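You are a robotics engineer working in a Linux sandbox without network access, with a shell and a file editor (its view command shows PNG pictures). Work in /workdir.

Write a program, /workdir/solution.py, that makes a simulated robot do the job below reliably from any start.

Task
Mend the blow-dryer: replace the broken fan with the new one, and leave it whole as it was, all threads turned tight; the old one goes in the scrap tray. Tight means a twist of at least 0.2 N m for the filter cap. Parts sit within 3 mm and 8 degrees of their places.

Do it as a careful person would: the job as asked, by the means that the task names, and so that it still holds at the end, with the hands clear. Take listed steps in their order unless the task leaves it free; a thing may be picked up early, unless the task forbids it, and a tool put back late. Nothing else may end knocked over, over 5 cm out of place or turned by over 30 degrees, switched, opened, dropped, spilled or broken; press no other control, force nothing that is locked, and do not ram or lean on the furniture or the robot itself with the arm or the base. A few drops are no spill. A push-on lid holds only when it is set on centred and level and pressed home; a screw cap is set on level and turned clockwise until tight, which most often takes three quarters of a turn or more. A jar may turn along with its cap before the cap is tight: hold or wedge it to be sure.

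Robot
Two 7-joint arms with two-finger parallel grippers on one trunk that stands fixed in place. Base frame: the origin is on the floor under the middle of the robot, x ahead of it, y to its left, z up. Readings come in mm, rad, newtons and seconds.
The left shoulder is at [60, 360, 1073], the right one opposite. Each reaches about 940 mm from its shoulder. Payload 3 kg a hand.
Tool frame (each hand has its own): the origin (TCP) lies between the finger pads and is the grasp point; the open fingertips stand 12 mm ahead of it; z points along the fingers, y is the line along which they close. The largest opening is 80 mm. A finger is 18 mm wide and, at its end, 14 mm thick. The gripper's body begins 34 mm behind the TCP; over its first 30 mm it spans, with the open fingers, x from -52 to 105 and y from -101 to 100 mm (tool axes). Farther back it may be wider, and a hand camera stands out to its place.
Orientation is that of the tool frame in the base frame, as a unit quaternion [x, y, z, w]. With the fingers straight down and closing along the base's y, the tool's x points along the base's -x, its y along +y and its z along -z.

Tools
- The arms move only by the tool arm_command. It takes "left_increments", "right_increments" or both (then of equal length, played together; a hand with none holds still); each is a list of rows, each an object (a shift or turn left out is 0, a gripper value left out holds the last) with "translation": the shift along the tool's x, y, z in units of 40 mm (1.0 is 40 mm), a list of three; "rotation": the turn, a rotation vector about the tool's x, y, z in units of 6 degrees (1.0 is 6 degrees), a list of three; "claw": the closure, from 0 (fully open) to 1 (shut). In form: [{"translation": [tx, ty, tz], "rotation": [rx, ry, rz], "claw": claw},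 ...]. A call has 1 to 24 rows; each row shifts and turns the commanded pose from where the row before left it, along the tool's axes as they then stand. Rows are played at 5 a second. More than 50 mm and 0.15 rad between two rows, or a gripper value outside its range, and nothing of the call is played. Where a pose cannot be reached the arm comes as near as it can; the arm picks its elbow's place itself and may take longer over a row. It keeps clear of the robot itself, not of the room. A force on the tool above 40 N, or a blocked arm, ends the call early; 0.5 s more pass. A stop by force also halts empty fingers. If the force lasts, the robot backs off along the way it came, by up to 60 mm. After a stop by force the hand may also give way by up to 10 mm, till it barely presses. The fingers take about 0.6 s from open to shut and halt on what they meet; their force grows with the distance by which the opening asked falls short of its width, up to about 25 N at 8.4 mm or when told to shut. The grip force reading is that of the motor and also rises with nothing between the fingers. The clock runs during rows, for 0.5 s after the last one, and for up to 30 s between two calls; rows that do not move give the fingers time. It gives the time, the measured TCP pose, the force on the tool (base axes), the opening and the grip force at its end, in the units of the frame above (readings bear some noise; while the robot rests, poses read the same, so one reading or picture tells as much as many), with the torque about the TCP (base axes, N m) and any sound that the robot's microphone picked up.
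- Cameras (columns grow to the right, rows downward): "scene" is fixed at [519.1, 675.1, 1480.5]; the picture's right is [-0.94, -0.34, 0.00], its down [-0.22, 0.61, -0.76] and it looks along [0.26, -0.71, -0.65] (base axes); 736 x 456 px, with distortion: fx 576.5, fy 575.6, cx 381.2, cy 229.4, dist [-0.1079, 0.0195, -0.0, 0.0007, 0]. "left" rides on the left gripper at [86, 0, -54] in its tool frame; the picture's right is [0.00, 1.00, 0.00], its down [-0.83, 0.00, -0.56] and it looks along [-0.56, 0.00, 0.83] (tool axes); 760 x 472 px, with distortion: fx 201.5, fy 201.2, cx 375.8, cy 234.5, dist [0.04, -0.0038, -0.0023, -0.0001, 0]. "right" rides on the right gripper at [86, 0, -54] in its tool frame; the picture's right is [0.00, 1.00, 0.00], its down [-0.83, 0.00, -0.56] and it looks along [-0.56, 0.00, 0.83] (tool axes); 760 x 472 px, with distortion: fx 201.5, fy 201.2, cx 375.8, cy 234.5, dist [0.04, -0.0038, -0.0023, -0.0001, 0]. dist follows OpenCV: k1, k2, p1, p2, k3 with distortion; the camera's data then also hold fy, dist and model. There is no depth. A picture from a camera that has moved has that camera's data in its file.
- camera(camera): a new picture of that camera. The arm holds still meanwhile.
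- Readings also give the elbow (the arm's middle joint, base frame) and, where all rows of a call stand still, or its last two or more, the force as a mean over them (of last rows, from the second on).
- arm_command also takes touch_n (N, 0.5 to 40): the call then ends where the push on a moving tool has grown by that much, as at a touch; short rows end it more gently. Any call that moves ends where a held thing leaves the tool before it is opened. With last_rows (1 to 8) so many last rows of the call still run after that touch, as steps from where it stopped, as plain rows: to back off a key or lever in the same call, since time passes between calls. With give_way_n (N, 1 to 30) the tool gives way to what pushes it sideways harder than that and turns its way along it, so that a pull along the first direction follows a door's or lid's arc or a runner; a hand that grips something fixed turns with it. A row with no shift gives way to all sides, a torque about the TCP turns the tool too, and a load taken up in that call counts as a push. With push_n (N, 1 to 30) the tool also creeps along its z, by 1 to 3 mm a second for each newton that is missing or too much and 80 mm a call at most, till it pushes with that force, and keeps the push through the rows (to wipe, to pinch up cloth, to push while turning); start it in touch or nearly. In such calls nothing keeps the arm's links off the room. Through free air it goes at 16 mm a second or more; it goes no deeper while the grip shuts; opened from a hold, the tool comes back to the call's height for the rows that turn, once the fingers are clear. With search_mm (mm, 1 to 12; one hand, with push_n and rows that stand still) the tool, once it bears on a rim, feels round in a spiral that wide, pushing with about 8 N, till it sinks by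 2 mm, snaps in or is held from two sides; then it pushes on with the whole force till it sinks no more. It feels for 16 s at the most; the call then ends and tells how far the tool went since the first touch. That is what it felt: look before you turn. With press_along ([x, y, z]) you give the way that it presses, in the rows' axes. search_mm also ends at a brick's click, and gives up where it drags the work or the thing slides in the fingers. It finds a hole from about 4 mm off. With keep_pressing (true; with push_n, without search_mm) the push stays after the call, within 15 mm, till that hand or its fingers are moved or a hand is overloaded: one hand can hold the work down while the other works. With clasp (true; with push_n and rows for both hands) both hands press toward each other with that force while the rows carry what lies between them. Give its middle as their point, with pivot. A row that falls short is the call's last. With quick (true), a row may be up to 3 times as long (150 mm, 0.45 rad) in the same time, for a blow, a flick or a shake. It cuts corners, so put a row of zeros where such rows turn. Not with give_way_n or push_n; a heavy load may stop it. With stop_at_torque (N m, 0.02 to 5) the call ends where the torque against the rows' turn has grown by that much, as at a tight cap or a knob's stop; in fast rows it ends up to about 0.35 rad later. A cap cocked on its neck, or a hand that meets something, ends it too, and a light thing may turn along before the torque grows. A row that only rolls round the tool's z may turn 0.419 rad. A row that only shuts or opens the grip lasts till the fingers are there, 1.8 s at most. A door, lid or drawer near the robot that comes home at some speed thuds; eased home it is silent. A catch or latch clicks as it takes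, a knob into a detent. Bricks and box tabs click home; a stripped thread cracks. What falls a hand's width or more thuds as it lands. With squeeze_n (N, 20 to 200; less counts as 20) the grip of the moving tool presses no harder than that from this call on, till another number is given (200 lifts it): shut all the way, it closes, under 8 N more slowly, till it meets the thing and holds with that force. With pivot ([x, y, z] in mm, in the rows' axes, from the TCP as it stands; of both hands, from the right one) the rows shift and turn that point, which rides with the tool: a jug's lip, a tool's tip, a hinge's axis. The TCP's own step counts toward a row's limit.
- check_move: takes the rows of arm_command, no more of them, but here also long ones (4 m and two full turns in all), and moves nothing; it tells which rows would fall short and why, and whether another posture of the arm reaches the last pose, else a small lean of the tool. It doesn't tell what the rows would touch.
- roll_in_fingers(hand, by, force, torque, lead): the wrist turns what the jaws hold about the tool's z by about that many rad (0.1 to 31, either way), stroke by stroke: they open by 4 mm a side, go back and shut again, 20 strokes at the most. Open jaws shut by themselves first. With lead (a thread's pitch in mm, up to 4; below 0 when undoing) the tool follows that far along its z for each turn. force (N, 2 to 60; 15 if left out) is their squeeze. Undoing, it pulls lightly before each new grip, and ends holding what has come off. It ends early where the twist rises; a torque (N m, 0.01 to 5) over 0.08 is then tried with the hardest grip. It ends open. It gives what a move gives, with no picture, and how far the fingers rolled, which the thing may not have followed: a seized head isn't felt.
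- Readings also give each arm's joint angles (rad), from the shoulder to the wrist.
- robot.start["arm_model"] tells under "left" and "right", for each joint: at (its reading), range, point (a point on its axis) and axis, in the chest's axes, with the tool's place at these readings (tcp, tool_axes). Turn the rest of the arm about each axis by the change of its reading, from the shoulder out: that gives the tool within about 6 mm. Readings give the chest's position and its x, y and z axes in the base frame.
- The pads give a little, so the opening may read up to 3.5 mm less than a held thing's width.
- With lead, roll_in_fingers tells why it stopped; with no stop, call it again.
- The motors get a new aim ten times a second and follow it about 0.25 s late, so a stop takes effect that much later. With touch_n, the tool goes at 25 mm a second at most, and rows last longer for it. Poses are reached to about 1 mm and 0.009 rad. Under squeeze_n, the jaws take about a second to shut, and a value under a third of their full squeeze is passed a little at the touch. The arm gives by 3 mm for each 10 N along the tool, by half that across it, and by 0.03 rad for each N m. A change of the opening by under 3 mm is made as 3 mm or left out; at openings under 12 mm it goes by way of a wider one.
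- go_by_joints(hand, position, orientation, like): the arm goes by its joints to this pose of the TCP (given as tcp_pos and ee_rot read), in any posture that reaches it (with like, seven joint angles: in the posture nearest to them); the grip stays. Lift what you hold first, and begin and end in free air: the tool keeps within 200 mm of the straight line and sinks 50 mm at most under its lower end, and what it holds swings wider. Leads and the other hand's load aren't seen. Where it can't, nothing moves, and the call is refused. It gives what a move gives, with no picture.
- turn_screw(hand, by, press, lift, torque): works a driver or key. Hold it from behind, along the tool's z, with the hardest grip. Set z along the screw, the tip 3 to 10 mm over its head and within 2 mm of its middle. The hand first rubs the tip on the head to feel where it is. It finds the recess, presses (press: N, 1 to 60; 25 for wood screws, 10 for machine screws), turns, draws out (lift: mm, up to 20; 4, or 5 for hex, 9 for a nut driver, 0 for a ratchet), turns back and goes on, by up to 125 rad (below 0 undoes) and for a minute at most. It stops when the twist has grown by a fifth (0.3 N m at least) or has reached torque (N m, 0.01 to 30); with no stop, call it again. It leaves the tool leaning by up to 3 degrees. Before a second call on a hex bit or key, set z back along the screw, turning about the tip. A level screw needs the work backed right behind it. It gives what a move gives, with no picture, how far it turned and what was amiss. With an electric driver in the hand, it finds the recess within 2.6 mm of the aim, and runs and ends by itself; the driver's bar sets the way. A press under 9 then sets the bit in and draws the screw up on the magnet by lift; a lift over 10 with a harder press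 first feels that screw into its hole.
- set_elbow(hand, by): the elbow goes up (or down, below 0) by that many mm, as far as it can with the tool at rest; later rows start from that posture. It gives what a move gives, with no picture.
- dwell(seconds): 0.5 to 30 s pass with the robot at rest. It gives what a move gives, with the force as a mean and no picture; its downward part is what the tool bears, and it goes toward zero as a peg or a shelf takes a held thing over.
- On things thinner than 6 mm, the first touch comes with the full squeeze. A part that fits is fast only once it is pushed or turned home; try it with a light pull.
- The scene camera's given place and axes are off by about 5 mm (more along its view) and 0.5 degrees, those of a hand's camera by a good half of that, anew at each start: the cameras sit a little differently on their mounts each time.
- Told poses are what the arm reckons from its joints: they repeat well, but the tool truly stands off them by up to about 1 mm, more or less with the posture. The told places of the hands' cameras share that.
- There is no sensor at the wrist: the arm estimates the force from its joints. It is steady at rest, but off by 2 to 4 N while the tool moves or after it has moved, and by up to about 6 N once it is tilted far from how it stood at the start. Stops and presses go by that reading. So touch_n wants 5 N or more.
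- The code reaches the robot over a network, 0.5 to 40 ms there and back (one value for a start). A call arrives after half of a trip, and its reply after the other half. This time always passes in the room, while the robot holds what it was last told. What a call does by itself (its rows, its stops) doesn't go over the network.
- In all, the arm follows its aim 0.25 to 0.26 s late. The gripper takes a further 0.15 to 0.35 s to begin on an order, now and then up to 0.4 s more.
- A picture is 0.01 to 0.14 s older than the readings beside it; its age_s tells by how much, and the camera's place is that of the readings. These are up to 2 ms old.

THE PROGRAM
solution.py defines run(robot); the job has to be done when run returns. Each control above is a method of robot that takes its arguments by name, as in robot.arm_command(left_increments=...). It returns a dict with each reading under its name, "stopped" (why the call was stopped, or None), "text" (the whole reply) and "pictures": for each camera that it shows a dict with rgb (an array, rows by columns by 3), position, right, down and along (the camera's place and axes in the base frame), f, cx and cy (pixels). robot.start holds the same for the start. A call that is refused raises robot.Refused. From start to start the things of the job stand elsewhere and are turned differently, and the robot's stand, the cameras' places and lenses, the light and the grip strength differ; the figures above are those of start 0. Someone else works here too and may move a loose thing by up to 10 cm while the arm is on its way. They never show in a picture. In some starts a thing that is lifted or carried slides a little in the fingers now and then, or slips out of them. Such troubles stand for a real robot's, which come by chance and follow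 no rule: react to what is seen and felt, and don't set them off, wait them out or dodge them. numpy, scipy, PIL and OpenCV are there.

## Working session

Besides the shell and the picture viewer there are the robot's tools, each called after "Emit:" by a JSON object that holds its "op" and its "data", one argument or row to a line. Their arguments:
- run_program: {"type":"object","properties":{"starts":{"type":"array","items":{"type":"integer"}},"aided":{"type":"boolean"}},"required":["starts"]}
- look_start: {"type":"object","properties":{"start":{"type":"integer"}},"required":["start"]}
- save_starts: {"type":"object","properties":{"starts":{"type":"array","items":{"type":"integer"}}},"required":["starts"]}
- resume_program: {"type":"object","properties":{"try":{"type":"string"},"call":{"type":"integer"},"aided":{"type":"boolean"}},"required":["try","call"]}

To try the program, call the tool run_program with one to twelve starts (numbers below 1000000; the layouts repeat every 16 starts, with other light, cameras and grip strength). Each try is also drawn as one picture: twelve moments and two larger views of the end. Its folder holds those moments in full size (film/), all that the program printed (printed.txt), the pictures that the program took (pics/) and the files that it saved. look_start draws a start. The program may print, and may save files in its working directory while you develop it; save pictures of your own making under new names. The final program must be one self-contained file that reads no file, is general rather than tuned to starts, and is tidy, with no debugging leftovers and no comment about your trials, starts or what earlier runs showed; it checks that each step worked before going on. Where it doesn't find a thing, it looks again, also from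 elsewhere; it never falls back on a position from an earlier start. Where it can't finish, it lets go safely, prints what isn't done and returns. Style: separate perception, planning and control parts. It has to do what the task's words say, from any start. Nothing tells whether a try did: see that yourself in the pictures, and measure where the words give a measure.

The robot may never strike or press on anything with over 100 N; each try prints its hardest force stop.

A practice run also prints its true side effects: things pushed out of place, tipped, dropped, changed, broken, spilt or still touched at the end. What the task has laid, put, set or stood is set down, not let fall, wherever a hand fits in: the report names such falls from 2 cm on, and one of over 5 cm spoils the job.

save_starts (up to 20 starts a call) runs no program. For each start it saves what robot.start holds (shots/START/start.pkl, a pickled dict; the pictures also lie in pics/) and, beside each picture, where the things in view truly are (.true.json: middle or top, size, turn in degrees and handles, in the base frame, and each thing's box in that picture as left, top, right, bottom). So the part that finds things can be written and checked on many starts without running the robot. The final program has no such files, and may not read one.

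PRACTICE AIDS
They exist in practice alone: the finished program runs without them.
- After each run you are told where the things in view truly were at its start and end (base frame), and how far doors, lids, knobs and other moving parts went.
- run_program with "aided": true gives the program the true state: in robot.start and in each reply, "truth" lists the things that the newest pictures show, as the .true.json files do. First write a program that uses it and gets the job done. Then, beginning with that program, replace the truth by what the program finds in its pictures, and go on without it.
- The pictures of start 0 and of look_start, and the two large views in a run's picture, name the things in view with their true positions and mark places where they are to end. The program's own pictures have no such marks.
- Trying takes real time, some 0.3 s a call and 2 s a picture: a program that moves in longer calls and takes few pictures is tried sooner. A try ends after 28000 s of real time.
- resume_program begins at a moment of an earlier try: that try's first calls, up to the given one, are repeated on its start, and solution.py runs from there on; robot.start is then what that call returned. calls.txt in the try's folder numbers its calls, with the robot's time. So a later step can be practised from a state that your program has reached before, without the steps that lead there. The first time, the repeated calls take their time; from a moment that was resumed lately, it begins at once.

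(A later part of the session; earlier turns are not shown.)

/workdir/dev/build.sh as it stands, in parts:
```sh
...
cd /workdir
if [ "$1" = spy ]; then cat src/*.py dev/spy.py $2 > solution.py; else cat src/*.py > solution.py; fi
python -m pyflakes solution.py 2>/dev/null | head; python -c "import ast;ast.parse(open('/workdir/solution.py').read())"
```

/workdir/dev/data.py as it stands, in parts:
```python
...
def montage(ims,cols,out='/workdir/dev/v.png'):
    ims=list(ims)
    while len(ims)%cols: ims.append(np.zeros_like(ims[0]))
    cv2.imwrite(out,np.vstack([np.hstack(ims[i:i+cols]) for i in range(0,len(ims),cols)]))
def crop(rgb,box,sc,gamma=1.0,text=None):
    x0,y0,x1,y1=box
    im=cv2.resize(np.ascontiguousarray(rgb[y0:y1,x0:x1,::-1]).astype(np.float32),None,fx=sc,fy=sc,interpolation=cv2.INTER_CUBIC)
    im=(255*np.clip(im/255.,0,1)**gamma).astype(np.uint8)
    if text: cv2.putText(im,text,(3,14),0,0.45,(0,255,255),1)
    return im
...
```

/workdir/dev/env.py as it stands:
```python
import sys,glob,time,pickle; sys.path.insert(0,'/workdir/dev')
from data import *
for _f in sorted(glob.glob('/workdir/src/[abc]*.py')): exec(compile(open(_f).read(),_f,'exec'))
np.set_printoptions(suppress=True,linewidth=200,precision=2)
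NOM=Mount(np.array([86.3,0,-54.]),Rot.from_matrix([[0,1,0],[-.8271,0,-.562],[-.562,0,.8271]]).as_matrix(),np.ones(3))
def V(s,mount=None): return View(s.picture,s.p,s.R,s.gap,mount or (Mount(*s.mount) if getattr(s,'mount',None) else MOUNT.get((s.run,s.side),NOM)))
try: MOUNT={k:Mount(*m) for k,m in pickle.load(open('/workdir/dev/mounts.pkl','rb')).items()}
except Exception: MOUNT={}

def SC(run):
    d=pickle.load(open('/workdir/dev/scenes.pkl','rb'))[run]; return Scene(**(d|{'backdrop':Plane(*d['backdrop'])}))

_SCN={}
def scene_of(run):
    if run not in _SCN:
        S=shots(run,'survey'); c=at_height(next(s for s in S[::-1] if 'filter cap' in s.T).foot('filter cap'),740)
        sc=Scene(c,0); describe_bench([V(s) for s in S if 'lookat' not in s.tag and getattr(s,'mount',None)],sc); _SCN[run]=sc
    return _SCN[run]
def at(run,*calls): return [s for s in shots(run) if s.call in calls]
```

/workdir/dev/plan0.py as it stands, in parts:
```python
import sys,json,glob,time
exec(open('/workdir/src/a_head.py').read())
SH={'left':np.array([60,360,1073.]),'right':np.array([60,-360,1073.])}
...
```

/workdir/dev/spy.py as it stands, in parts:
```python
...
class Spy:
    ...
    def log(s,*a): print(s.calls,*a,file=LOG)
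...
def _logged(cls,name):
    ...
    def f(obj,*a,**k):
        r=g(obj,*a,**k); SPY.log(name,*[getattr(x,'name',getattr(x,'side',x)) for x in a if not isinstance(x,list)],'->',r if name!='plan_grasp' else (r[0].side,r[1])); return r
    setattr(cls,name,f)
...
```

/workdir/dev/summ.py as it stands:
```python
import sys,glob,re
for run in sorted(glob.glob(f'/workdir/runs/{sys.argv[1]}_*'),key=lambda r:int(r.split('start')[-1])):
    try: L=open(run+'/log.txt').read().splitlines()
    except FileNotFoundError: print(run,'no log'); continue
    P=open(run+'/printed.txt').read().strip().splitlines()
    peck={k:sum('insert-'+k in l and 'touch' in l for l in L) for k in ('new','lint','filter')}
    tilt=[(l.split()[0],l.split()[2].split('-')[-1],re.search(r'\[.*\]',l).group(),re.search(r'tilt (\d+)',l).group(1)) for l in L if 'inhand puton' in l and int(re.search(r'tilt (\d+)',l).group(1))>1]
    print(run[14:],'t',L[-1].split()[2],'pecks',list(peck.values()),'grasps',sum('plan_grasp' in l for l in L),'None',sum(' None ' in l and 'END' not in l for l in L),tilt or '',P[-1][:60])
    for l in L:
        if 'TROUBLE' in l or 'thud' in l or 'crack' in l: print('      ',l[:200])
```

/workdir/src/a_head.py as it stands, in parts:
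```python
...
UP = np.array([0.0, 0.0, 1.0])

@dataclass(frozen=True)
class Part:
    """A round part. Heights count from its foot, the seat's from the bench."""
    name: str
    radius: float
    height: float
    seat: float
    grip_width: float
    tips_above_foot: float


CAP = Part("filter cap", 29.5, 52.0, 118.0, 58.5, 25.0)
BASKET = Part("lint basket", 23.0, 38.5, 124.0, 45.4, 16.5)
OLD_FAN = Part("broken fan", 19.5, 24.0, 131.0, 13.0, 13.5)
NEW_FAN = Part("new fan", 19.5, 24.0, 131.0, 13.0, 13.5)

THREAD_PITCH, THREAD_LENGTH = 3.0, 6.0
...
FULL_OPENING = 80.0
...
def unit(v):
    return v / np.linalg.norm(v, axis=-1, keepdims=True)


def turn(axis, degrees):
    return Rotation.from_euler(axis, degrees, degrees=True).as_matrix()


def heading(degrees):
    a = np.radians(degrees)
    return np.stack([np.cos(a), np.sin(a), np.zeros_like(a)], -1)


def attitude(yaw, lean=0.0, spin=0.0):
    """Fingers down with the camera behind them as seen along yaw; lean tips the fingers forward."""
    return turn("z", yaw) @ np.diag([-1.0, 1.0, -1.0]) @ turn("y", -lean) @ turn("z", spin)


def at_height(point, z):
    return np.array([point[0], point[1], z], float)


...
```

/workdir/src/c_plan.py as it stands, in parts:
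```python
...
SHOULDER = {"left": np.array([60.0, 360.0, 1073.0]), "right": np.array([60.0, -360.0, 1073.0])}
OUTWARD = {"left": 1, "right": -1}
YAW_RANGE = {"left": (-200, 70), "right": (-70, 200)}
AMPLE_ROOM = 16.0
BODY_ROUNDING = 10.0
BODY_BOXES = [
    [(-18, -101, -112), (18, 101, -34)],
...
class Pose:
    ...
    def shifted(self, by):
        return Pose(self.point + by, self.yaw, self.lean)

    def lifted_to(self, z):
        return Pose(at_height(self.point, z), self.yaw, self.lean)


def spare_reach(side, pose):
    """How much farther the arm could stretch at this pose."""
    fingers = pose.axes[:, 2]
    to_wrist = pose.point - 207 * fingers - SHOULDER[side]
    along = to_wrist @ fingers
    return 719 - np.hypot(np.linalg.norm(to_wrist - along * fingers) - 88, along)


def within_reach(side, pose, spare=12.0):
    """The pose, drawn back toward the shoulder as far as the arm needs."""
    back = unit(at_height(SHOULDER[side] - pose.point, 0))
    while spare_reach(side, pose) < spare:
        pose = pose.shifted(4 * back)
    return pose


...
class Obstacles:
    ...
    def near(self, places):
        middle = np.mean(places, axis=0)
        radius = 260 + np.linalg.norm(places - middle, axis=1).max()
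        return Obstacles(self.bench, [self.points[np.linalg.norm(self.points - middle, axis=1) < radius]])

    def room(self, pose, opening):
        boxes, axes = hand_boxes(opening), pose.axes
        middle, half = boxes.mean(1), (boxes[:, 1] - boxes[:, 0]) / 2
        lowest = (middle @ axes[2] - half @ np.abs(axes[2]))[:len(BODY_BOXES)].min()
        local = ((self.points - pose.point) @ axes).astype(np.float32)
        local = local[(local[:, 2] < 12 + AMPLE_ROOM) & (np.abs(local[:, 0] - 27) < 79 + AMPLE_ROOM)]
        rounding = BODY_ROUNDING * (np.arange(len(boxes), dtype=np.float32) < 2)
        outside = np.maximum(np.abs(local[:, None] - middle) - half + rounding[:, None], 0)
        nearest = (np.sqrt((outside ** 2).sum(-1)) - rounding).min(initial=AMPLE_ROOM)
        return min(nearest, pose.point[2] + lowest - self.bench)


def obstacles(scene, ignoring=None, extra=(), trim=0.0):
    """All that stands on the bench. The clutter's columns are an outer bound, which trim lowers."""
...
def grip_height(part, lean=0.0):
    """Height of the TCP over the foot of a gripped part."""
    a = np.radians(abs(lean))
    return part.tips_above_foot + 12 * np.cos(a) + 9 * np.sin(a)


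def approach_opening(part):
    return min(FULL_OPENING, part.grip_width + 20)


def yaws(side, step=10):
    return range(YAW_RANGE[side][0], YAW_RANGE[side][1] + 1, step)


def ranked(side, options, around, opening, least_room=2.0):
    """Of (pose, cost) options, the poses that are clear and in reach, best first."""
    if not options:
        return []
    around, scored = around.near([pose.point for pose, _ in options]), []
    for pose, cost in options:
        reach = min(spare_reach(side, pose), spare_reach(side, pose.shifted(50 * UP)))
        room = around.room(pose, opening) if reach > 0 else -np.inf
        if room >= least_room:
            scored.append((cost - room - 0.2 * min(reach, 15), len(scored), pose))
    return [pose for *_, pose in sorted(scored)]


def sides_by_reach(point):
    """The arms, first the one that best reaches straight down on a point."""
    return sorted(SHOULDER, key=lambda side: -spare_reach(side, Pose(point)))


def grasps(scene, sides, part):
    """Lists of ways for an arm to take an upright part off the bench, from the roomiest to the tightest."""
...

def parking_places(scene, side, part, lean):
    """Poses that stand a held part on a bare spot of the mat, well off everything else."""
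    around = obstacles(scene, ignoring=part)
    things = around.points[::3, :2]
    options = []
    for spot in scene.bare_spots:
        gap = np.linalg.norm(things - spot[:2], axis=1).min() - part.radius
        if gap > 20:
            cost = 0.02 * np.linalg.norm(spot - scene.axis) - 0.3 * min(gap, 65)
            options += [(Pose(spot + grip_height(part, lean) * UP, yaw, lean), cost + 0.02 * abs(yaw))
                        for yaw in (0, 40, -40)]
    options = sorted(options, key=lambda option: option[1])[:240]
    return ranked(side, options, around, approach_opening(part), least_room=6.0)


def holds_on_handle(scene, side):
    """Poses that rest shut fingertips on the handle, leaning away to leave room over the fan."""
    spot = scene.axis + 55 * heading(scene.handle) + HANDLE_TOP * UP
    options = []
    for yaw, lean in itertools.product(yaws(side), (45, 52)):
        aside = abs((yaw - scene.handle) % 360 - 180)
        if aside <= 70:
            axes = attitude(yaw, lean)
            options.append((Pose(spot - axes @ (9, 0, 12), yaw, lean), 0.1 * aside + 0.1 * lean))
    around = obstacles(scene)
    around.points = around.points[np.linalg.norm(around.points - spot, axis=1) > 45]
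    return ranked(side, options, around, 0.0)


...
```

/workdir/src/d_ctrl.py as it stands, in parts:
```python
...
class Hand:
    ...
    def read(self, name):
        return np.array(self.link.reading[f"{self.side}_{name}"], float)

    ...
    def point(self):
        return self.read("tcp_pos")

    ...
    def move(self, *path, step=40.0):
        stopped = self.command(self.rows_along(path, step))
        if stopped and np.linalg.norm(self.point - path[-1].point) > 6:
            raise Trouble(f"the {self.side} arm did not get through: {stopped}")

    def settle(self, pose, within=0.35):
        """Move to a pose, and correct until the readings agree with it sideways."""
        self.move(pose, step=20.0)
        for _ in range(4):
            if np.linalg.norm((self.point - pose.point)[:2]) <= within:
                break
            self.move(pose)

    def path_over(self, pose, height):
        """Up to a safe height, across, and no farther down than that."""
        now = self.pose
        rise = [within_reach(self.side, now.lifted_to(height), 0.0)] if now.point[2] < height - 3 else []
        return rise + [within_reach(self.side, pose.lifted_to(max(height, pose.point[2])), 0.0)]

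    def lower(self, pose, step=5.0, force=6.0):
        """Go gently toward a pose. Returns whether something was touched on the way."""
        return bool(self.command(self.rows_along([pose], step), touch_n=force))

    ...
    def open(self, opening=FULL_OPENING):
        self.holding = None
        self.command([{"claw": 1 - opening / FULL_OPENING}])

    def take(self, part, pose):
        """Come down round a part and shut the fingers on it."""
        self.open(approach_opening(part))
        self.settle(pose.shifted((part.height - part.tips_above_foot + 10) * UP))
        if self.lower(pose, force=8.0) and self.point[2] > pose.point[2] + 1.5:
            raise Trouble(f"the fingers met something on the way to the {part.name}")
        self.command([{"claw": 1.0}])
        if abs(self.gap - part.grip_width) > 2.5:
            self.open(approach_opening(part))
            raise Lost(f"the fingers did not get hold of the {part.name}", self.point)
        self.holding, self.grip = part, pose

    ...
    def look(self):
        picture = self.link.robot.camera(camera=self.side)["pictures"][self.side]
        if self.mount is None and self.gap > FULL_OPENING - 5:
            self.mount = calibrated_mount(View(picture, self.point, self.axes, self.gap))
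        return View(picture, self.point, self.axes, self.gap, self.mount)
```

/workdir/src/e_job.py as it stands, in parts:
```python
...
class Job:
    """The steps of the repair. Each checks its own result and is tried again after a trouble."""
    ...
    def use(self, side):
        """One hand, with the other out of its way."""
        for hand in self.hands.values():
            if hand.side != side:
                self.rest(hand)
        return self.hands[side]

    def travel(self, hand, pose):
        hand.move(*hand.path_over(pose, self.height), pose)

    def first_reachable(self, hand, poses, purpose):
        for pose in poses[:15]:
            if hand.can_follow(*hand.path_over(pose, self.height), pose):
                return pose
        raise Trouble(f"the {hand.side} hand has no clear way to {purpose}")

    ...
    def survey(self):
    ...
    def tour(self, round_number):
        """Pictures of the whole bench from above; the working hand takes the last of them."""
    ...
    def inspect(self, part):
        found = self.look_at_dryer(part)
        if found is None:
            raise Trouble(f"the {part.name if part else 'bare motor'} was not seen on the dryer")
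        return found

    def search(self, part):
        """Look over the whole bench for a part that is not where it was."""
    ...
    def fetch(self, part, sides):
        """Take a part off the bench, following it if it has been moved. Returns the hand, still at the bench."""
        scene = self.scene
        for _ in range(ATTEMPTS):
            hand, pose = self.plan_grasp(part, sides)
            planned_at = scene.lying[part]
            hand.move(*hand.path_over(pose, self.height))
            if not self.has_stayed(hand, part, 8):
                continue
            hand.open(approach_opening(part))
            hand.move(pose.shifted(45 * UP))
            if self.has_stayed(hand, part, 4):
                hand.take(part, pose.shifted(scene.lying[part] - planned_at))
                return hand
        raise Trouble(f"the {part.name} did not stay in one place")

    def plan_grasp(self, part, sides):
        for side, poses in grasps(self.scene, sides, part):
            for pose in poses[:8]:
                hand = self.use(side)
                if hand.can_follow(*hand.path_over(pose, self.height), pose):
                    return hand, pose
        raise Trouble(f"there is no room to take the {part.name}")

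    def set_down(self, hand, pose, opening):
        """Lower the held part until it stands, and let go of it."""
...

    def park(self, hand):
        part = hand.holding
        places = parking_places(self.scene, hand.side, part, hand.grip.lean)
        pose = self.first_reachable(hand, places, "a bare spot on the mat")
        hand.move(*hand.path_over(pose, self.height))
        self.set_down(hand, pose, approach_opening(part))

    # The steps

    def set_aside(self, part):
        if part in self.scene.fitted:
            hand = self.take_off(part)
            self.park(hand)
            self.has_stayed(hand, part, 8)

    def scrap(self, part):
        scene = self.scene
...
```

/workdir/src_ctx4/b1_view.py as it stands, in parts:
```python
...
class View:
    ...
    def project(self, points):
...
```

```bash
cd /workdir
python dev/summ.py 025; for s in 26 36 34 35; do echo == $s; grep -n "rolled" runs/025_start$s/log.txt | cut -c1-260; grep END runs/025_start$s/log.txt | cut -c1-300; done; grep -n -B3 -A12 TROUBLE runs/025_start34/log.txt | cut -c1-220
```

```text
025_start23 t 351.3 pecks [1, 1, 1] grasps 3 None 0  The blow-dryer is mended.
025_start26 t 359.0 pecks [1, 1, 1] grasps 3 None 0  The blow-dryer is mended.
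025_start27 t 345.2 pecks [1, 1, 1] grasps 3 None 0  The blow-dryer is mended.
025_start28 t 369.7 pecks [1, 1, 2] grasps 5 None 0  The blow-dryer is mended.
025_start29 t 363.1 pecks [1, 1, 1] grasps 3 None 0  The blow-dryer is mended.
025_start30 t 354.4 pecks [1, 1, 1] grasps 3 None 0  The blow-dryer is mended.
025_start31 t 353.6 pecks [2, 1, 1] grasps 3 None 0  The blow-dryer is mended.
025_start32 t 351.8 pecks [1, 1, 1] grasps 3 None 0  The blow-dryer is mended.
025_start33 t 387.4 pecks [1, 1, 1] grasps 4 None 0  The blow-dryer is mended.
       187 TROUBLE the fingers did not get hold of the filter cap
025_start34 t 379.4 pecks [1, 1, 1] grasps 3 None 0  The blow-dryer is mended.
       40 TROUBLE the filter cap slipped out of the fingers
025_start35 t 356.3 pecks [1, 1, 1] grasps 3 None 0  The blow-dryer is mended.
025_start36 t 349.3 pecks [1, 1, 1] grasps 3 None 0  The blow-dryer is mended.
== 26
7:35    | setaside-takeoff-liftoff-filter ['fingers rolled: -13.439', 'strokes: 5', 'stopped: it has come off its thread and is still held'] right [777.8 -88.5 904.5] F[-1.1  1.1 -1.1]
50:193    | puton-filter ['fingers rolled: 12.497', 'strokes: 7', 'stopped: the twist at the wrist rose to the torque asked for'] right [777.2 -87.3 895. ] F[-1.4  1.  -0.4]
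202 END 359.0 {'new fan': ([779.0, -88.0, 883.0], 0), 'filter cap': ([779.0, -88.0, 884.0], 0), 'scrap tray': ([809.0, -218.0, 744.0], None), 'lint basket': ([778.0, -88.0, 883.0], 0), 'broken fan': ([803.0, -217.0, 756.0], 0)}
== 36
7:35    | setaside-takeoff-liftoff-filter ['fingers rolled: -13.614', 'strokes: 5', 'stopped: it has come off its thread and is still held'] right [727.3 -38.6 906.4] F[-0.8  0.7  0. ]
50:187    | puton-filter ['fingers rolled: 12.514', 'strokes: 7', 'stopped: the twist at the wrist rose to the torque asked for'] right [727.7 -37.2 898.1] F[-0.3  1.   0.4]
196 END 349.3 {'new fan': ([728.0, -38.0, 883.0], 0), 'filter cap': ([728.0, -38.0, 884.0], 0), 'scrap tray': ([761.0, -168.0, 744.0], None), 'lint basket': ([728.0, -38.0, 883.0], 0), 'broken fan': ([753.0, -167.0, 756.0], 0)}
== 34
7:39    | setaside-takeoff-liftoff-filter ['fingers rolled: -13.963', 'strokes: 5', 'stopped: it has come off its thread and is still held'] left [729.3  62.3 907.3] F[ 0.1  0.7 -0.4]
54:215    | puton-filter ['fingers rolled: 12.863', 'strokes: 6', 'stopped: the twist at the wrist rose to the torque asked for'] left [727.9  62.8 897.5] F[ 0.8  0.  -1.2]
224 END 379.4 {'new fan': ([728.0, 63.0, 883.0], 0), 'filter cap': ([728.0, 63.0, 884.0], 0), 'scrap tray': ([761.0, -69.0, 744.0], None), 'bottle cap': ([708.0, -506.0, 748.0], 0), 'lint basket': ([728.0, 63.0, 883.0], 0), 'broken fan': ([756.0, -69.0, 756.0], 0)}
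== 35
7:39    | setaside-takeoff-liftoff-filter ['fingers rolled: -13.963', 'strokes: 5', 'stopped: it has come off its thread and is still held'] left [779.1  12.3 906.6] F[ 0.5 -1.   0.3]
50:198    | puton-filter ['fingers rolled: 12.549', 'strokes: 6', 'stopped: the twist at the wrist rose to the torque asked for'] left [777.4  12.8 896.1] F[ 0.1 -1.5  1. ]
207 END 356.3 {'new fan': ([779.0, 12.0, 883.0], 0), 'filter cap': ([779.0, 12.0, 884.0], 0), 'scrap tray': ([808.0, -118.0, 744.0], None), 'bottle cap': ([758.0, -556.0, 748.0], 0), 'lint basket': ([779.0, 12.0, 883.0], 0), 'broken fan': ([804.0, -117.0, 756.0], 0)}
6-30 find_seated filter cap [727.5  61.3 857.9] err [-0.5 -0.7 -0.1] tilt 0 q 0.37 0.2s
7-39    | setaside-takeoff-liftoff-filter ['fingers rolled: -13.963', 'strokes: 5', 'stopped: it has come off its thread and is still held'] left [729.3  62.3 907.3] F[ 0.1  0.7 -0.4]
8-40    | setaside-takeoff-liftoff-filter ['stopped in row 5 (left hand): the held thing left the tool; the commanded pose is now the measured one'] left [729.1  62.7 948.1] F[0.8 0.1 0.4]
9:40 TROUBLE the filter cap slipped out of the fingers
10-48 find_seated filter cap [728.5  61.4 863.8] err [-0.5 -0.6 -0.2] tilt 0 q 0.28 0.2s
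11-54 find_seated filter cap [728.5  61.3 863.6] err [-0.5 -0.7 -0.4] tilt 0 q 0.30 0.2s
12-62 first_reachable left a bare spot on the mat -> Pose(point=array([637.4, 161.3, 776.8]), yaw=0, lean=0.0)
13-65    | setaside-park-setdown-filter ['stopped in row 10 (left hand): touch, as far along as the tool got'] left [638.3 161.1 776.8] F[-0.5 -0.3  0.4]
14-68 find_standing filter cap [638.9 160.6 739.8] err [-0.1 -0.4 -0.2] tilt 0 q 0.48 0.1s
15-74 find_seated lint basket [727.8  62.5 864.6] err [-0.2 -0.5  0.6] tilt 0 q 0.32 0.4s
16-80 first_reachable left a bare spot on the mat -> Pose(point=array([627.4,   1.3, 768.3]), yaw=0, lean=0.0)
17-83    | setaside-park-setdown-lint ['stopped in row 11 (left hand): touch, as far along as the tool got'] left [627.2   1.1 768.6] F[ 0.7 -0.6  1.3]
18-86 find_standing lint basket [626.6   0.7 739.8] err [-1.4 -0.3 -0.2] tilt 0 q 0.37 0.1s
19-92 find_seated broken fan [728.4  61.5 871.1] err [ 0.4 -0.5  0.1] tilt 0 q 0.33 0.2s
20-93 first_reachable left the handle -> Pose(point=array([749.9, 113.5, 859.6]), yaw=-80, lean=45)
21-97    | scrap-takeoff-pulloff-broken ['stopped in row 7 (left hand): touch, as far along as the tool got'] left [750.1 113.6 860.9] F[ 0.9 -1.7  1.6]
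```

```bash
cd /workdir; grep -H "left the tool" runs/0*/log.txt | cut -c1-60,130-260; grep -h "inhand puton" runs/02[25]_*/log.txt | awk '{print $3}' | sort | uniq -c; python - <<'EOF'
import glob,re,numpy as np
for f in sorted(glob.glob('/workdir/runs/02[25]_*/log.txt')):
    for l in open(f):
        m=re.search(r'inhand (\S+) \[(.*)\] tilt (\d+)',l)
        if m and 'puton' in l:
            v=np.array(m.group(2).split(),float); z={'new':13.5,'lint':9.3,'filter':11}[m.group(1).split('-')[-1]]
            if abs(v[2]-z)>1.8 or int(m.group(3))>1: print(f[14:26],l.strip())
        m=re.search(r'(\S+setdown\S+) .*(left|right) \[(.*?)\] F',l)
        if m:
            z=float(m.group(3).split()[2]); ref={'filter':777,'lint':768.5,'broken':776}.get(m.group(1).split('-')[-1],0)
            if z>ref+3: print(f[14:26],l.split()[0],m.group(1),z-ref)
EOF
grep "plan_grasp filter\|bare spot" runs/025_start{26,36}/log.txt
```

```text
runs/021_start10/log.txt:164    | scrap-trayhasstayed-tour-bleft the tool; the commanded pose is now the measured one'] right [ 628.9 -135.8  994.6] F[ 2.1 -1.6  1. ]
runs/022_start10/log.txt:38    | setaside-takeoff-liftoff-fihe commanded pose is now the measured one'] right [778.4 -89.  942.5] F[ 1.8 -0.1  1.7]
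runs/022_start11/log.txt:192    | puton-insert-filter ['stop pose is now the measured one'] left [686.6 -59.7 949.3] F[0.5 0.6 0.4]
runs/022_start15/log.txt:191    | puton-filter ['stopped in s now the measured one'] left [648.6 232.9 815.9] F[-1.4  0.6 -2.7]
runs/025_start34/log.txt:40    | setaside-takeoff-liftoff-fie commanded pose is now the measured one'] left [729.1  62.7 948.1] F[0.8 0.1 0.4]
     26 puton-insert-filter
     23 puton-insert-lint
     23 puton-insert-new
022_start11/ 222    inhand puton-insert-filter [ 1.3 -0.6 11. ] tilt 180 gap 58.3
022_start11/ 336    inhand puton-insert-filter [ 0.9 -0.6 10.6] tilt 180 gap 58.0
022_start11/ 469    inhand puton-insert-filter [ 2.  -0.  10.4] tilt 180 gap 58.3
022_start11/ 588    inhand puton-insert-filter [ 2.1 -0.2 11.2] tilt 179 gap 58.0
022_start23/ 40 setaside-park-setdown-filter 19.700000000000045
022_start23/ 41 setaside-park-setdown-filter 19.600000000000023
022_start23/ 42 setaside-park-setdown-filter 19.5
022_start23/ 46 recover-park-setdown-filter 19.700000000000045
022_start23/ 47 recover-park-setdown-filter 19.700000000000045
022_start23/ 48 recover-park-setdown-filter 19.600000000000023
022_start23/ 52 withdraw-park-setdown-filter 19.899999999999977
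022_start23/ 53 withdraw-park-setdown-filter 19.600000000000023
022_start23/ 54 withdraw-park-setdown-filter 19.399999999999977
025_start33/ 126    inhand puton-insert-new [ 2.   0.3 11.6] tilt 0 gap 12.9
runs/025_start26/log.txt:37 first_reachable right a bare spot on the mat -> Pose(point=array([ 667.4, -148.5,  776.3]), yaw=0, lean=0.0)
runs/025_start26/log.txt:56 first_reachable right a bare spot on the mat -> Pose(point=array([ 697.4, -228.5,  767.8]), yaw=-40, lean=0.0)
runs/025_start26/log.txt:173 plan_grasp filter cap -> ('right', Pose(point=array([ 666.7, -149.3,  776.3]), yaw=0, lean=0))
runs/025_start36/log.txt:37 first_reachable right a bare spot on the mat -> Pose(point=array([628.1, -98.4, 777. ]), yaw=0, lean=0.0)
runs/025_start36/log.txt:56 first_reachable right a bare spot on the mat -> Pose(point=array([618.1,  -8.4, 768.5]), yaw=-40, lean=0.0)
runs/025_start36/log.txt:168 plan_grasp filter cap -> ('right', Pose(point=array([626.9, -98.3, 777. ]), yaw=0, lean=0))
```

```bash
cd /workdir; python - <<'EOF'
def sub(path,old,new,count=1):
    s=open(path).read(); assert s.count(old)>=1,(path,old); open(path,'w').write(s.replace(old,new) if count==0 else s.replace(old,new,count))
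J='src/e_job.py'; C='src/d_ctrl.py'; P='src/c_plan.py'; S='src/b0_scene.py'; A='src/a_head.py'
sub(A,'''    tips_above_foot: float

''','''    tips_above_foot: float

    def middle_height(self, tilt):
        """How high its middle is when it touches the bench at a tilt."""
        a = np.radians(tilt)
        return self.radius * abs(np.sin(a)) + self.height / 2 * abs(np.cos(a))

''')
sub(S,'''@dataclass
class Scene:''','''@dataclass(frozen=True)
class Lie:
    """How a part rests: its middle, how far its top is tilted from upright, and toward which heading."""
    middle: np.ndarray
    tilt: float = 0.0
    yaw: float = 0.0

    @property
    def axes(self):
        return turn("z", self.yaw) @ turn("y", self.tilt)


@dataclass
class Scene:''')
sub(P,"BODY_ROUNDING = 10.0\n","BODY_ROUNDING, WRIST_RADIUS = 10.0, 70.0\nTIPPING_LEANS, LEAST_TIP = (-45, 28), 62\n")
sub(P,'''def within_reach(side''','''def wrist_middle(side, pose):
    fingers, back = pose.axes[:, 2], at_height(SHOULDER[side] - pose.point, 0)
    return pose.point - 207 * fingers + 88 * unit(back - (back @ fingers) * fingers)


def within_reach(side''')
sub(P,"radius = 260 + np","radius = 310 + np")
sub(P,"    def room(self, pose, opening):","    def room(self, side, pose, opening):")
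sub(P,"        return min(nearest, pose.point[2] + lowest - self.bench)","""        to_wrist = np.linalg.norm(self.points - wrist_middle(side, pose).astype(np.float32), axis=1).min(initial=np.inf)
        return min(nearest, to_wrist - WRIST_RADIUS, pose.point[2] + lowest - self.bench)""")
sub(P,"around.room(pose, opening)","around.room(side, pose, opening)")
s=open(P).read()
i=s.index('def parking_places'); j=s.index('def holds_on_handle')
s=s[:i]+'''def open_spots(scene, part):
    """Bare spots of the mat with their costs, best first: near the dryer and well off everything else."""
    things = obstacles(scene, ignoring=part).points[::3, :2]
    spots = []
    for spot in scene.bare_spots:
        gap = np.linalg.norm(things - spot[:2], axis=1).min() - part.radius
        if gap > 20:
            spots.append((spot, 0.02 * np.linalg.norm(spot - scene.axis) - 0.3 * min(gap, 65)))
    return sorted(spots, key=lambda option: option[1])


def parking_places(scene, side, part, lean):
    """Poses that stand a held part on the mat."""
    options = [(Pose(spot + grip_height(part, lean) * UP, yaw, lean), cost + 0.02 * abs(yaw))
               for spot, cost in open_spots(scene, part)[:80] for yaw in (0, 40, -40)]
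    return ranked(side, options, obstacles(scene, ignoring=part), approach_opening(part), least_room=6.0)


def astride(middle, yaw, lean):
    """The pose in which the fingertips reach just past a part's middle."""
    return Pose(middle - 8 * attitude(yaw, lean)[:, 2], yaw, lean)


def tipping_swing(lie, grip):
    """By how much a hand can lean a fallen part toward upright; 0 if that would not tip it."""
    swings = np.array(TIPPING_LEANS) - grip.lean
    swing = max(swings, key=abs) if lie.tilt == 180 else swings[int(heading(grip.yaw - lie.yaw)[0] > 0)]
    return swing if abs(swing) >= LEAST_TIP else 0


def tipping_grasps(scene, part, lie):
    """Lists of ways for an arm to take a fallen part across its axis: first those that can tip it."""
    in_line = lie.yaw + np.arange(-540, 541, 15 if lie.tilt == 180 else 180)
    for tips, trim, least_room in ((True, 0, 4), (False, 0, 4), (False, 30, 0)):
        for side in sides_by_reach(lie.middle):
            poses = [astride(lie.middle, yaw, lean) for yaw in in_line for lean in np.linspace(*TIPPING_LEANS, 9)
                     if YAW_RANGE[side][0] <= yaw <= YAW_RANGE[side][1]]
            options = [(pose, -0.3 * abs(tipping_swing(lie, pose)) + 0.05 * abs(pose.lean)) for pose in poses
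                       if tipping_swing(lie, pose) or not tips]
            yield side, ranked(side, options, obstacles(scene, part, trim=trim), FULL_OPENING, least_room)


def tipping_places(scene, side, part, lie, grip):
    """Poses that set a fallen part down tipped toward upright, where there is room to tip it once more."""
    swing, around = tipping_swing(lie, grip), obstacles(scene, ignoring=part)
    height = part.middle_height(lie.tilt - abs(swing))
    options = []
    for (spot, cost), yaw in itertools.product(open_spots(scene, part)[::4], yaws(side, 20)):
        pose, *extremes = [astride(spot + height * UP, yaw, lean) for lean in (grip.lean + swing, *TIPPING_LEANS)]
        if all(spare_reach(side, other.shifted(50 * UP)) > 20 and around.room(side, other, FULL_OPENING) > 6
               for other in extremes):
            options.append((pose, cost + 0.03 * abs(yaw - grip.yaw)))
        if len(options) == 40:
            break
    return ranked(side, options, around, FULL_OPENING)


'''+s[j:]
open(P,'w').write(s)
sub(C,'''    def take(self, part, pose):
        """Come down round a part and shut the fingers on it."""
        self.open(approach_opening(part))
        self.settle(pose.shifted((part.height - part.tips_above_foot + 10) * UP))
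        if self.lower(pose, force=8.0) and self.point[2] > pose.point[2] + 1.5:''','''    def take(self, part, pose, short=1.5):
        """Come down round a part, or to within a little of the pose, and shut the fingers on it."""
        self.open(approach_opening(part))
        self.settle(pose.shifted((part.height - part.tips_above_foot + 10) * UP))
        if self.lower(pose, force=8.0) and self.point[2] > pose.point[2] + short:''')
sub(J,'''    def plan_grasp(self, part, sides):
        for side, poses in grasps(self.scene, sides, part):
''','''    def plan_grasp(self, part, ways):
        for side, poses in ways:
''')
sub(J,"self.plan_grasp(part, sides)","self.plan_grasp(part, grasps(scene, sides, part))")
sub(J,'''    # The steps
''','''    def tip(self, part, lie):
        """Give a fallen part a quarter turn toward upright, or bring it where there is room for that."""
        hand, grip = self.plan_grasp(part, tipping_grasps(self.scene, part, lie))
        hand.move(*hand.path_over(grip, self.height))
        hand.take(part, grip, short=4.0)
        pose = self.first_reachable(hand, tipping_places(self.scene, hand.side, part, lie, grip), "a bare spot")
        hand.move(*hand.path_over(pose, self.height))
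        self.set_down(hand, pose, FULL_OPENING)

    # The steps
''')
s=open('dev/spy.py').read()
s=s.replace("if not isinstance(x,list)]","if not isinstance(x,list) and not inspect.isgenerator(x)]")
open('dev/spy.py','w').write(s)
EOF
cat > dev/t_tip.py <<'EOF'

def around(job,part,mid,tag):
    SPY.log('STATE',tag,SPY.known[part.name])
    hand=job.use(sides_by_reach(mid)[0])
    for yaw in (0,-75,-150,60):
        yaw*=OUTWARD[hand.side]
        pose=within_reach(hand.side,Pose(at_height(mid,job.scene.bench+140)-25*heading(yaw),yaw))
        if obstacles(job.scene,part).room(hand.side,pose,80)<8: pose=pose.lifted_to(job.scene.bench+200); pose=within_reach(hand.side,pose)
        job.travel(hand,pose); hand.open(); hand.look()
def run(robot):
    global SPY
    SPY=Spy(robot); job=SPY.job=Job(SPY)
    try:
        job.survey(); job.set_aside(CAP); job.set_aside(BASKET)
        for part in (CAP,BASKET):
            true=lambda: np.array(SPY.known[part.name]['centre'])
            job.tour(0)
            lie=Lie(true(),180,0); top=UP
            for k in range(4):
                job.scene.lying[part]=at_height(true(),740)
                job.tip(part,lie)
                h=min(job.hands.values(),key=lambda h:h.point[2]); g=h.grip
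                top=h.axes@g.axes.T@top
                top=np.round(top[2])*UP if abs(top[2])>0.7 else unit(top*(1,1,0))
                h.look(); around(job,part,true(),k); job.tour(0)
                t=SPY.known[part.name]; print(part.name,k,h.side,g.yaw,g.lean,'top',top,t['centre'],t['yaw'],t['tilt'])
                y=np.degrees(np.arctan2(top[1],top[0]))
                lie=Lie(true(),180,0) if abs(top[2])>.5 else Lie(true(),90,y+180*(k==0))
            job.scene.lying[part]=at_height(true(),740)
    except Exception: print(traceback.format_exc()[-700:])
EOF
dev/build.sh spy dev/t_tip.py
```

```text
(no output)
```

Emit:
{"op": "run_program", "data": {
  "starts": [24,26],
  "aided": true
}}

```text
start 24: the program ran to its end; ended at 464 s after 282 calls; force stops 0; side effects: sd basket is still touched; picture: runs/026_start24/film.png
truly, at the start (base frame, mm): lint basket middle [728.0, 12.0, 883.0], turned -25.0 degrees; new fan middle [618.0, 129.0, 752.0], turned -77.0 degrees; filter cap middle [728.0, 12.0, 884.0], turned -25.0 degrees; scrap tray top [758.0, -118.0, 744.0], turned -90.0 degrees; little pot middle [613.0, -256.0, 753.0], turned -90.0 degrees; little pot middle [613.0, -336.0, 753.0], turned -90.0 degrees; little funnel middle [703.0, -216.0, 762.0], turned -90.0 degrees; square lotion bottle middle [708.0, -283.0, 779.0], turned -82.0 degrees; cord inlet middle [596.0, 255.0, 750.0], turned -90.0 degrees; capacitor middle [588.0, 335.0, 750.0], turned -90.0 degrees; square shampoo bottle middle [788.0, -216.0, 779.0], turned -82.0 degrees; square spray bottle middle [788.0, -283.0, 779.0], turned -82.0 degrees; switch block middle [596.0, 407.0, 750.0], turned -90.0 degrees; top shell middle [730.0, 298.0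, 763.0], turned -90.0 degrees; scrap tray middle [758.0, -118.0, 753.0], turned -90.0 degrees; cold shot button middle [666.0, 406.0, 750.0], turned -90.0 degrees
truly, at the end (base frame, mm): lint basket middle [619.0, 42.0, 759.0], turned -65.0 degrees; new fan middle [618.0, 129.0, 752.0], turned -77.0 degrees; filter cap middle [657.0, -96.0, 766.0], turned -25.0 degrees; broken fan middle [729.0, 13.0, 883.0], turned -25.0 degrees; scrap tray top [758.0, -118.0, 744.0], turned -90.0 degrees; blow-dryer body middle [750.0, 59.0, 813.0], turned -25.0 degrees; cord inlet middle [596.0, 255.0, 750.0], turned -90.0 degrees; scrap tray middle [758.0, -118.0, 753.0], turned -90.0 degrees; little funnel middle [703.0, -216.0, 762.0], turned -90.0 degrees; top shell middle [730.0, 298.0, 763.0], turned -90.0 degrees; capacitor middle [588.0, 335.0, 750.0], turned -90.0 degrees; little pot middle [613.0, -256.0, 753.0], turned -90.0 degrees; square shampoo bottle middle [788.0, -216.0, 779.0], turned -82.0 degrees; dryer repair leaflet middle [944.0, 40.0, 873.0], turned -91.0 degrees; little pot middle [613.0, -336.0, 753.0], turned -90.0 degrees; square lotion bottle middle [708.0, -283.0, 779.0], turned -82.0 degrees
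filter cap 0 right 60 18.875 top [-1.  -0.2  0. ] [618.0, -106.0, 770.0] 100.0 90
filter cap 1 right 190.22374399357233 18.875 top [-0. -0. -1.] [602.0, -115.0, 766.0] 77.0 180
filter cap 2 right 15 -35.875 top [-1.  -0.2 -0. ] [645.0, -96.0, 770.0] -78.0 90
filter cap 3 right 189.91931177635266 -35.875 top [0. 0. 1.] [657.0, -96.0, 766.0] -25.0 0
aceback (most recent call last):
  File "solution.py", line 1574, in run
    job.tip(part,lie)
    ~~~~~~~^^^^^^^^^^
  File "solution.py", line 1394, in tip
    pose = self.first_reachable(hand, tipping_places(self.scene, hand.side, part, lie, grip), "a bare spot")
  File "solution.py", line 1541, in f
    r=g(obj,*a,**k); SPY.log(name,*[getattr(x,'name',getattr(x,'side',x)) for x in a if not isinstance(x,list) and not inspect.isgenerator(x)],'->',r if name!='plan_grasp' else (r[0].side,r[1])); return r
  File "solution.py", line 1206, in first_reachable
    raise Trouble(f"the {hand.side} hand has no clear way to {purpose}")
<run_path>.Trouble: the left hand has no clear way to a bare spot

start 26: the program ran to its end; ended at 240 s after 135 calls; force stops 0; side effects: sd cover is still touched; picture: runs/026_start26/film.png
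truly, at the start (base frame, mm): new fan middle [687.0, -10.0, 752.0], turned -83.0 degrees; filter cap middle [778.0, -88.0, 884.0], turned -25.0 degrees; scrap tray top [808.0, -218.0, 744.0], turned -90.0 degrees; little pot middle [663.0, -356.0, 753.0], turned -90.0 degrees; little funnel middle [753.0, -316.0, 762.0], turned -90.0 degrees; square lotion bottle middle [758.0, -383.0, 779.0], turned -82.0 degrees; cord inlet middle [646.0, 155.0, 750.0], turned -90.0 degrees; little pot middle [663.0, -436.0, 753.0], turned -90.0 degrees; capacitor middle [638.0, 235.0, 750.0], turned -90.0 degrees; blow-dryer body middle [800.0, -42.0, 813.0], turned -25.0 degrees; square shampoo bottle middle [838.0, -316.0, 779.0], turned -82.0 degrees; scrap tray middle [808.0, -218.0, 753.0], turned -90.0 degrees; top shell middle [780.0, 198.0, 763.0], turned -90.0 degrees; switch block middle [646.0, 306.0, 750.0], turned -90.0 degrees; square spray bottle middle [838.0, -383.0, 779.0], turned -82.0 degrees
truly, at the end (base frame, mm): lint basket middle [649.0, -88.0, 759.0], turned -64.0 degrees; new fan middle [687.0, -10.0, 752.0], turned -83.0 degrees; filter cap middle [684.0, -199.0, 769.0], turned -80.0 degrees; broken fan middle [779.0, -88.0, 883.0], turned -25.0 degrees; scrap tray top [808.0, -218.0, 744.0], turned -90.0 degrees; scrap tray middle [808.0, -218.0, 753.0], turned -90.0 degrees; little funnel middle [753.0, -316.0, 762.0], turned -90.0 degrees; little pot middle [663.0, -356.0, 753.0], turned -90.0 degrees; blow-dryer body middle [800.0, -42.0, 813.0], turned -25.0 degrees; square shampoo bottle middle [838.0, -316.0, 779.0], turned -82.0 degrees; square lotion bottle middle [758.0, -383.0, 779.0], turned -82.0 degrees; square spray bottle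 middle [838.0, -383.0, 779.0], turned -82.0 degrees; little pot middle [663.0, -436.0, 753.0], turned -90.0 degrees; dryer repair leaflet middle [992.0, -79.0, 873.0], turned -91.0 degrees; kit caddy middle [788.0, -521.0, 754.0], turned -90.0 degrees; switch block middle [646.0, 306.0, 750.0], turned -90.0 degrees
filter cap 0 right 75 18.875 top [-1.  -0.2  0. ] [685.0, -199.0, 770.0] -80.0 90
ceback (most recent call last):
  File "solution.py", line 1574, in run
    job.tip(part,lie)
    ~~~~~~~^^^^^^^^^^
  File "solution.py", line 1394, in tip
    pose = self.first_reachable(hand, tipping_places(self.scene, hand.side, part, lie, grip), "a bare spot")
  File "solution.py", line 1541, in f
    r=g(obj,*a,**k); SPY.log(name,*[getattr(x,'name',getattr(x,'side',x)) for x in a if not isinstance(x,list) and not inspect.isgenerator(x)],'->',r if name!='plan_grasp' else (r[0].side,r[1])); return r
  File "solution.py", line 1206, in first_reachable
    raise Trouble(f"the {hand.side} hand has no clear way to {purpose}")
<run_path>.Trouble: the right hand has no clear way to a bare spot
```

```bash
cd /workdir
for s in 24 26; do grep -n "plan_grasp\|first_reach\|check:\|tip-\|STATE" runs/026_start$s/log.txt | cut -c1-230 | tail -16; done; ls runs/026_start24/*.pkl | sed 's/.*\///' | tr '\n' ' '
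```

```text
15:81 plan_grasp filter cap -> ('right', Pose(point=array([627.7, -60.2, 773.6]), yaw=np.int64(60), lean=np.float64(18.875)))
16:90 first_reachable right a bare spot -> Pose(point=array([ 621.8, -110.6,  783.6]), yaw=190, lean=np.float64(-45.0))
17:94    | tip-setdown-filter ['stopped in row 10 (right hand): touch, as far along as the tool got'] right [ 621.7 -111.3  784.3] F[-0.7  0.   2.5]
18:97 STATE 0 {'name': 'filter cap', 'centre': [618.0, -106.0, 770.0], 'size': [59.0, 59.0, 52.0], 'yaw': 100.0, 'tilt': 90, 'foot_top_z': [732.0, 807.0]}
19:126 plan_grasp filter cap -> ('right', Pose(point=array([ 620.5, -105.5,  777.6]), yaw=np.float64(190.22374399357233), lean=np.float64(18.875)))
20:137 first_reachable right a bare spot -> Pose(point=array([ 621.8, -110.6,  782. ]), yaw=190, lean=np.float64(-45.0))
21:143 STATE 1 {'name': 'filter cap', 'centre': [602.0, -115.0, 766.0], 'size': [59.0, 59.0, 52.0], 'yaw': 77.0, 'tilt': 180, 'foot_top_z': [740.0, 792.0]}
22:172 plan_grasp filter cap -> ('right', Pose(point=array([ 606.5, -113.8,  772.5]), yaw=np.int64(15), lean=np.float64(-35.875)))
23:182 first_reachable right a bare spot -> Pose(point=array([ 631.1, -109. ,  785. ]), yaw=190, lean=np.float64(28.0))
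24:186    | tip-setdown-filter ['stopped in row 11 (right hand): touch, as far along as the tool got'] right [ 631.5 -109.5  783.6] F[-0.3 -0.6  0.5]
25:189 STATE 2 {'name': 'filter cap', 'centre': [645.0, -96.0, 770.0], 'size': [59.0, 59.0, 52.0], 'yaw': -78.0, 'tilt': 90, 'foot_top_z': [728.0, 811.0]}
26:218 plan_grasp filter cap -> ('right', Pose(point=array([640.4, -96.8, 776.5]), yaw=np.float64(189.91931177635266), lean=np.float64(-35.875)))
27:229 first_reachable right a bare spot -> Pose(point=array([ 631.1, -109. ,  783.4]), yaw=190, lean=np.float64(28.0))
28:232    | tip-setdown-filter ['stopped in row 11 (right hand): touch, as far along as the tool got'] right [ 632.1 -109.4  783.2] F[ 1.2 -0.2  1.6]
29:235 STATE 3 {'name': 'filter cap', 'centre': [657.0, -96.0, 766.0], 'size': [59.0, 59.0, 52.0], 'yaw': -25.0, 'tilt': 0, 'foot_top_z': [740.0, 792.0]}
30:277 plan_grasp lint basket -> ('left', Pose(point=array([617.3,  44.5, 766.6]), yaw=np.int64(-75), lean=np.float64(18.875)))
8:40 first_reachable right a bare spot on the mat -> Pose(point=array([ 667.5, -158.5,  776.1]), yaw=0, lean=0.0)
12:63 first_reachable right a bare spot on the mat -> Pose(point=array([647.5, -88.5, 767.6]), yaw=-40, lean=0.0)
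15:84 plan_grasp filter cap -> ('right', Pose(point=array([ 667.3, -161.5,  773.6]), yaw=np.int64(75), lean=np.float64(18.875)))
16:90 first_reachable right a bare spot -> Pose(point=array([ 681.9, -199.5,  782.6]), yaw=190, lean=np.float64(-45.0))
17:93    | tip-setdown-filter ['stopped in row 10 (right hand): touch, as far along as the tool got'] right [ 682.4 -199.1  782.7] F[-1.1  0.6  0.7]
18:96 STATE 0 {'name': 'filter cap', 'centre': [685.0, -199.0, 770.0], 'size': [59.0, 59.0, 52.0], 'yaw': -80.0, 'tilt': 90, 'foot_top_z': [735.0, 804.0]}
19:125 plan_grasp filter cap -> ('right', Pose(point=array([ 687.5, -198.5,  777.6]), yaw=np.float64(190.31947147215703), lean=np.float64(18.875)))
003_survey-.pkl 004_survey-.pkl 007_survey-tour-.pkl 009_survey-tour-.pkl 011_survey-tour-.pkl 014_survey-tour-.pkl 016_survey-tour-.pkl 018_survey-tour-.pkl 021_survey-inspect-lookatdryer-filter.pkl 024_survey-inspect-lookatdryer-filter.pkl 027_takeoff-inspect-lookatdryer-filter.pkl 030_takeoff-inspect-lookatdryer-filter.pkl 047_setaside-hasstayed-filter.pkl 050_takeoff-inspect-lookatdryer-lint.pkl 053_takeoff-inspect-lookatdryer-lint.pkl 065_setaside-hasstayed-lint.pkl 068_tour-.pkl 070_tour-.pkl 072_tour-.pkl 075_tour-.pkl 077_tour-.pkl 079_tour-.pkl 097_.pkl 101_.pkl 104_.pkl 107_.pkl 111_.pkl 113_tour-.pkl 115_tour-.pkl 117_tour-.pkl 120_tour-.pkl 122_tour-.pkl 124_tour-.pkl 143_.pkl 147_.pkl 150_.pkl 153_.pkl 157_.pkl 159_tour-.pkl 161_tour-.pkl 163_tour-.pkl 166_tour-.pkl 168_tour-.pkl 170_tour-.pkl 189_.pkl 193_.pkl 196_.pkl 199_.pkl 203_.pkl 205_tour-.pkl 207_tour-.pkl 209_tour-.pkl 212_tour-.pkl 214_tour-.pkl 216_tour-.pkl 235_.pkl 239_.pkl 242_.pkl 245_.pkl 249_.pkl 251_tour-.pkl 253_tour-.pkl 255_tour-.pkl 258_tour-.pkl 260_tour-.pkl 262_tour-.pkl 265_tour-.pkl 267_tour-.pkl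 269_tour-.pkl 272_tour-.pkl 274_tour-.pkl 276_tour-.pkl 
```

```bash
cd /workdir; cat > dev/fal1.py <<'EOF'
from env import *
run='/workdir/runs/026_start24'
ims=[]
for calls in ((101,104,107,111,113,120),(147,150,153,157,159,166),(193,196,199,203,205,212),(239,242,245,249,251,258)):
    for s in at(run,*calls):
        v=V(s); c=np.array(s.T['filter cap']['centre']) if 'filter cap' in s.T else None
        if c is None: ims.append(np.zeros((210,210,3),np.uint8)); continue
        u=np.clip(v.project(c).astype(int),(52,52),(707,419))
        ims.append(crop(s.rgb,(u[0]-52,u[1]-52,u[0]+53,u[1]+53),2,0.6,str(s.call)))
montage(ims,6)
EOF
cd dev; python fal1.py
```

```text
(no output)
```

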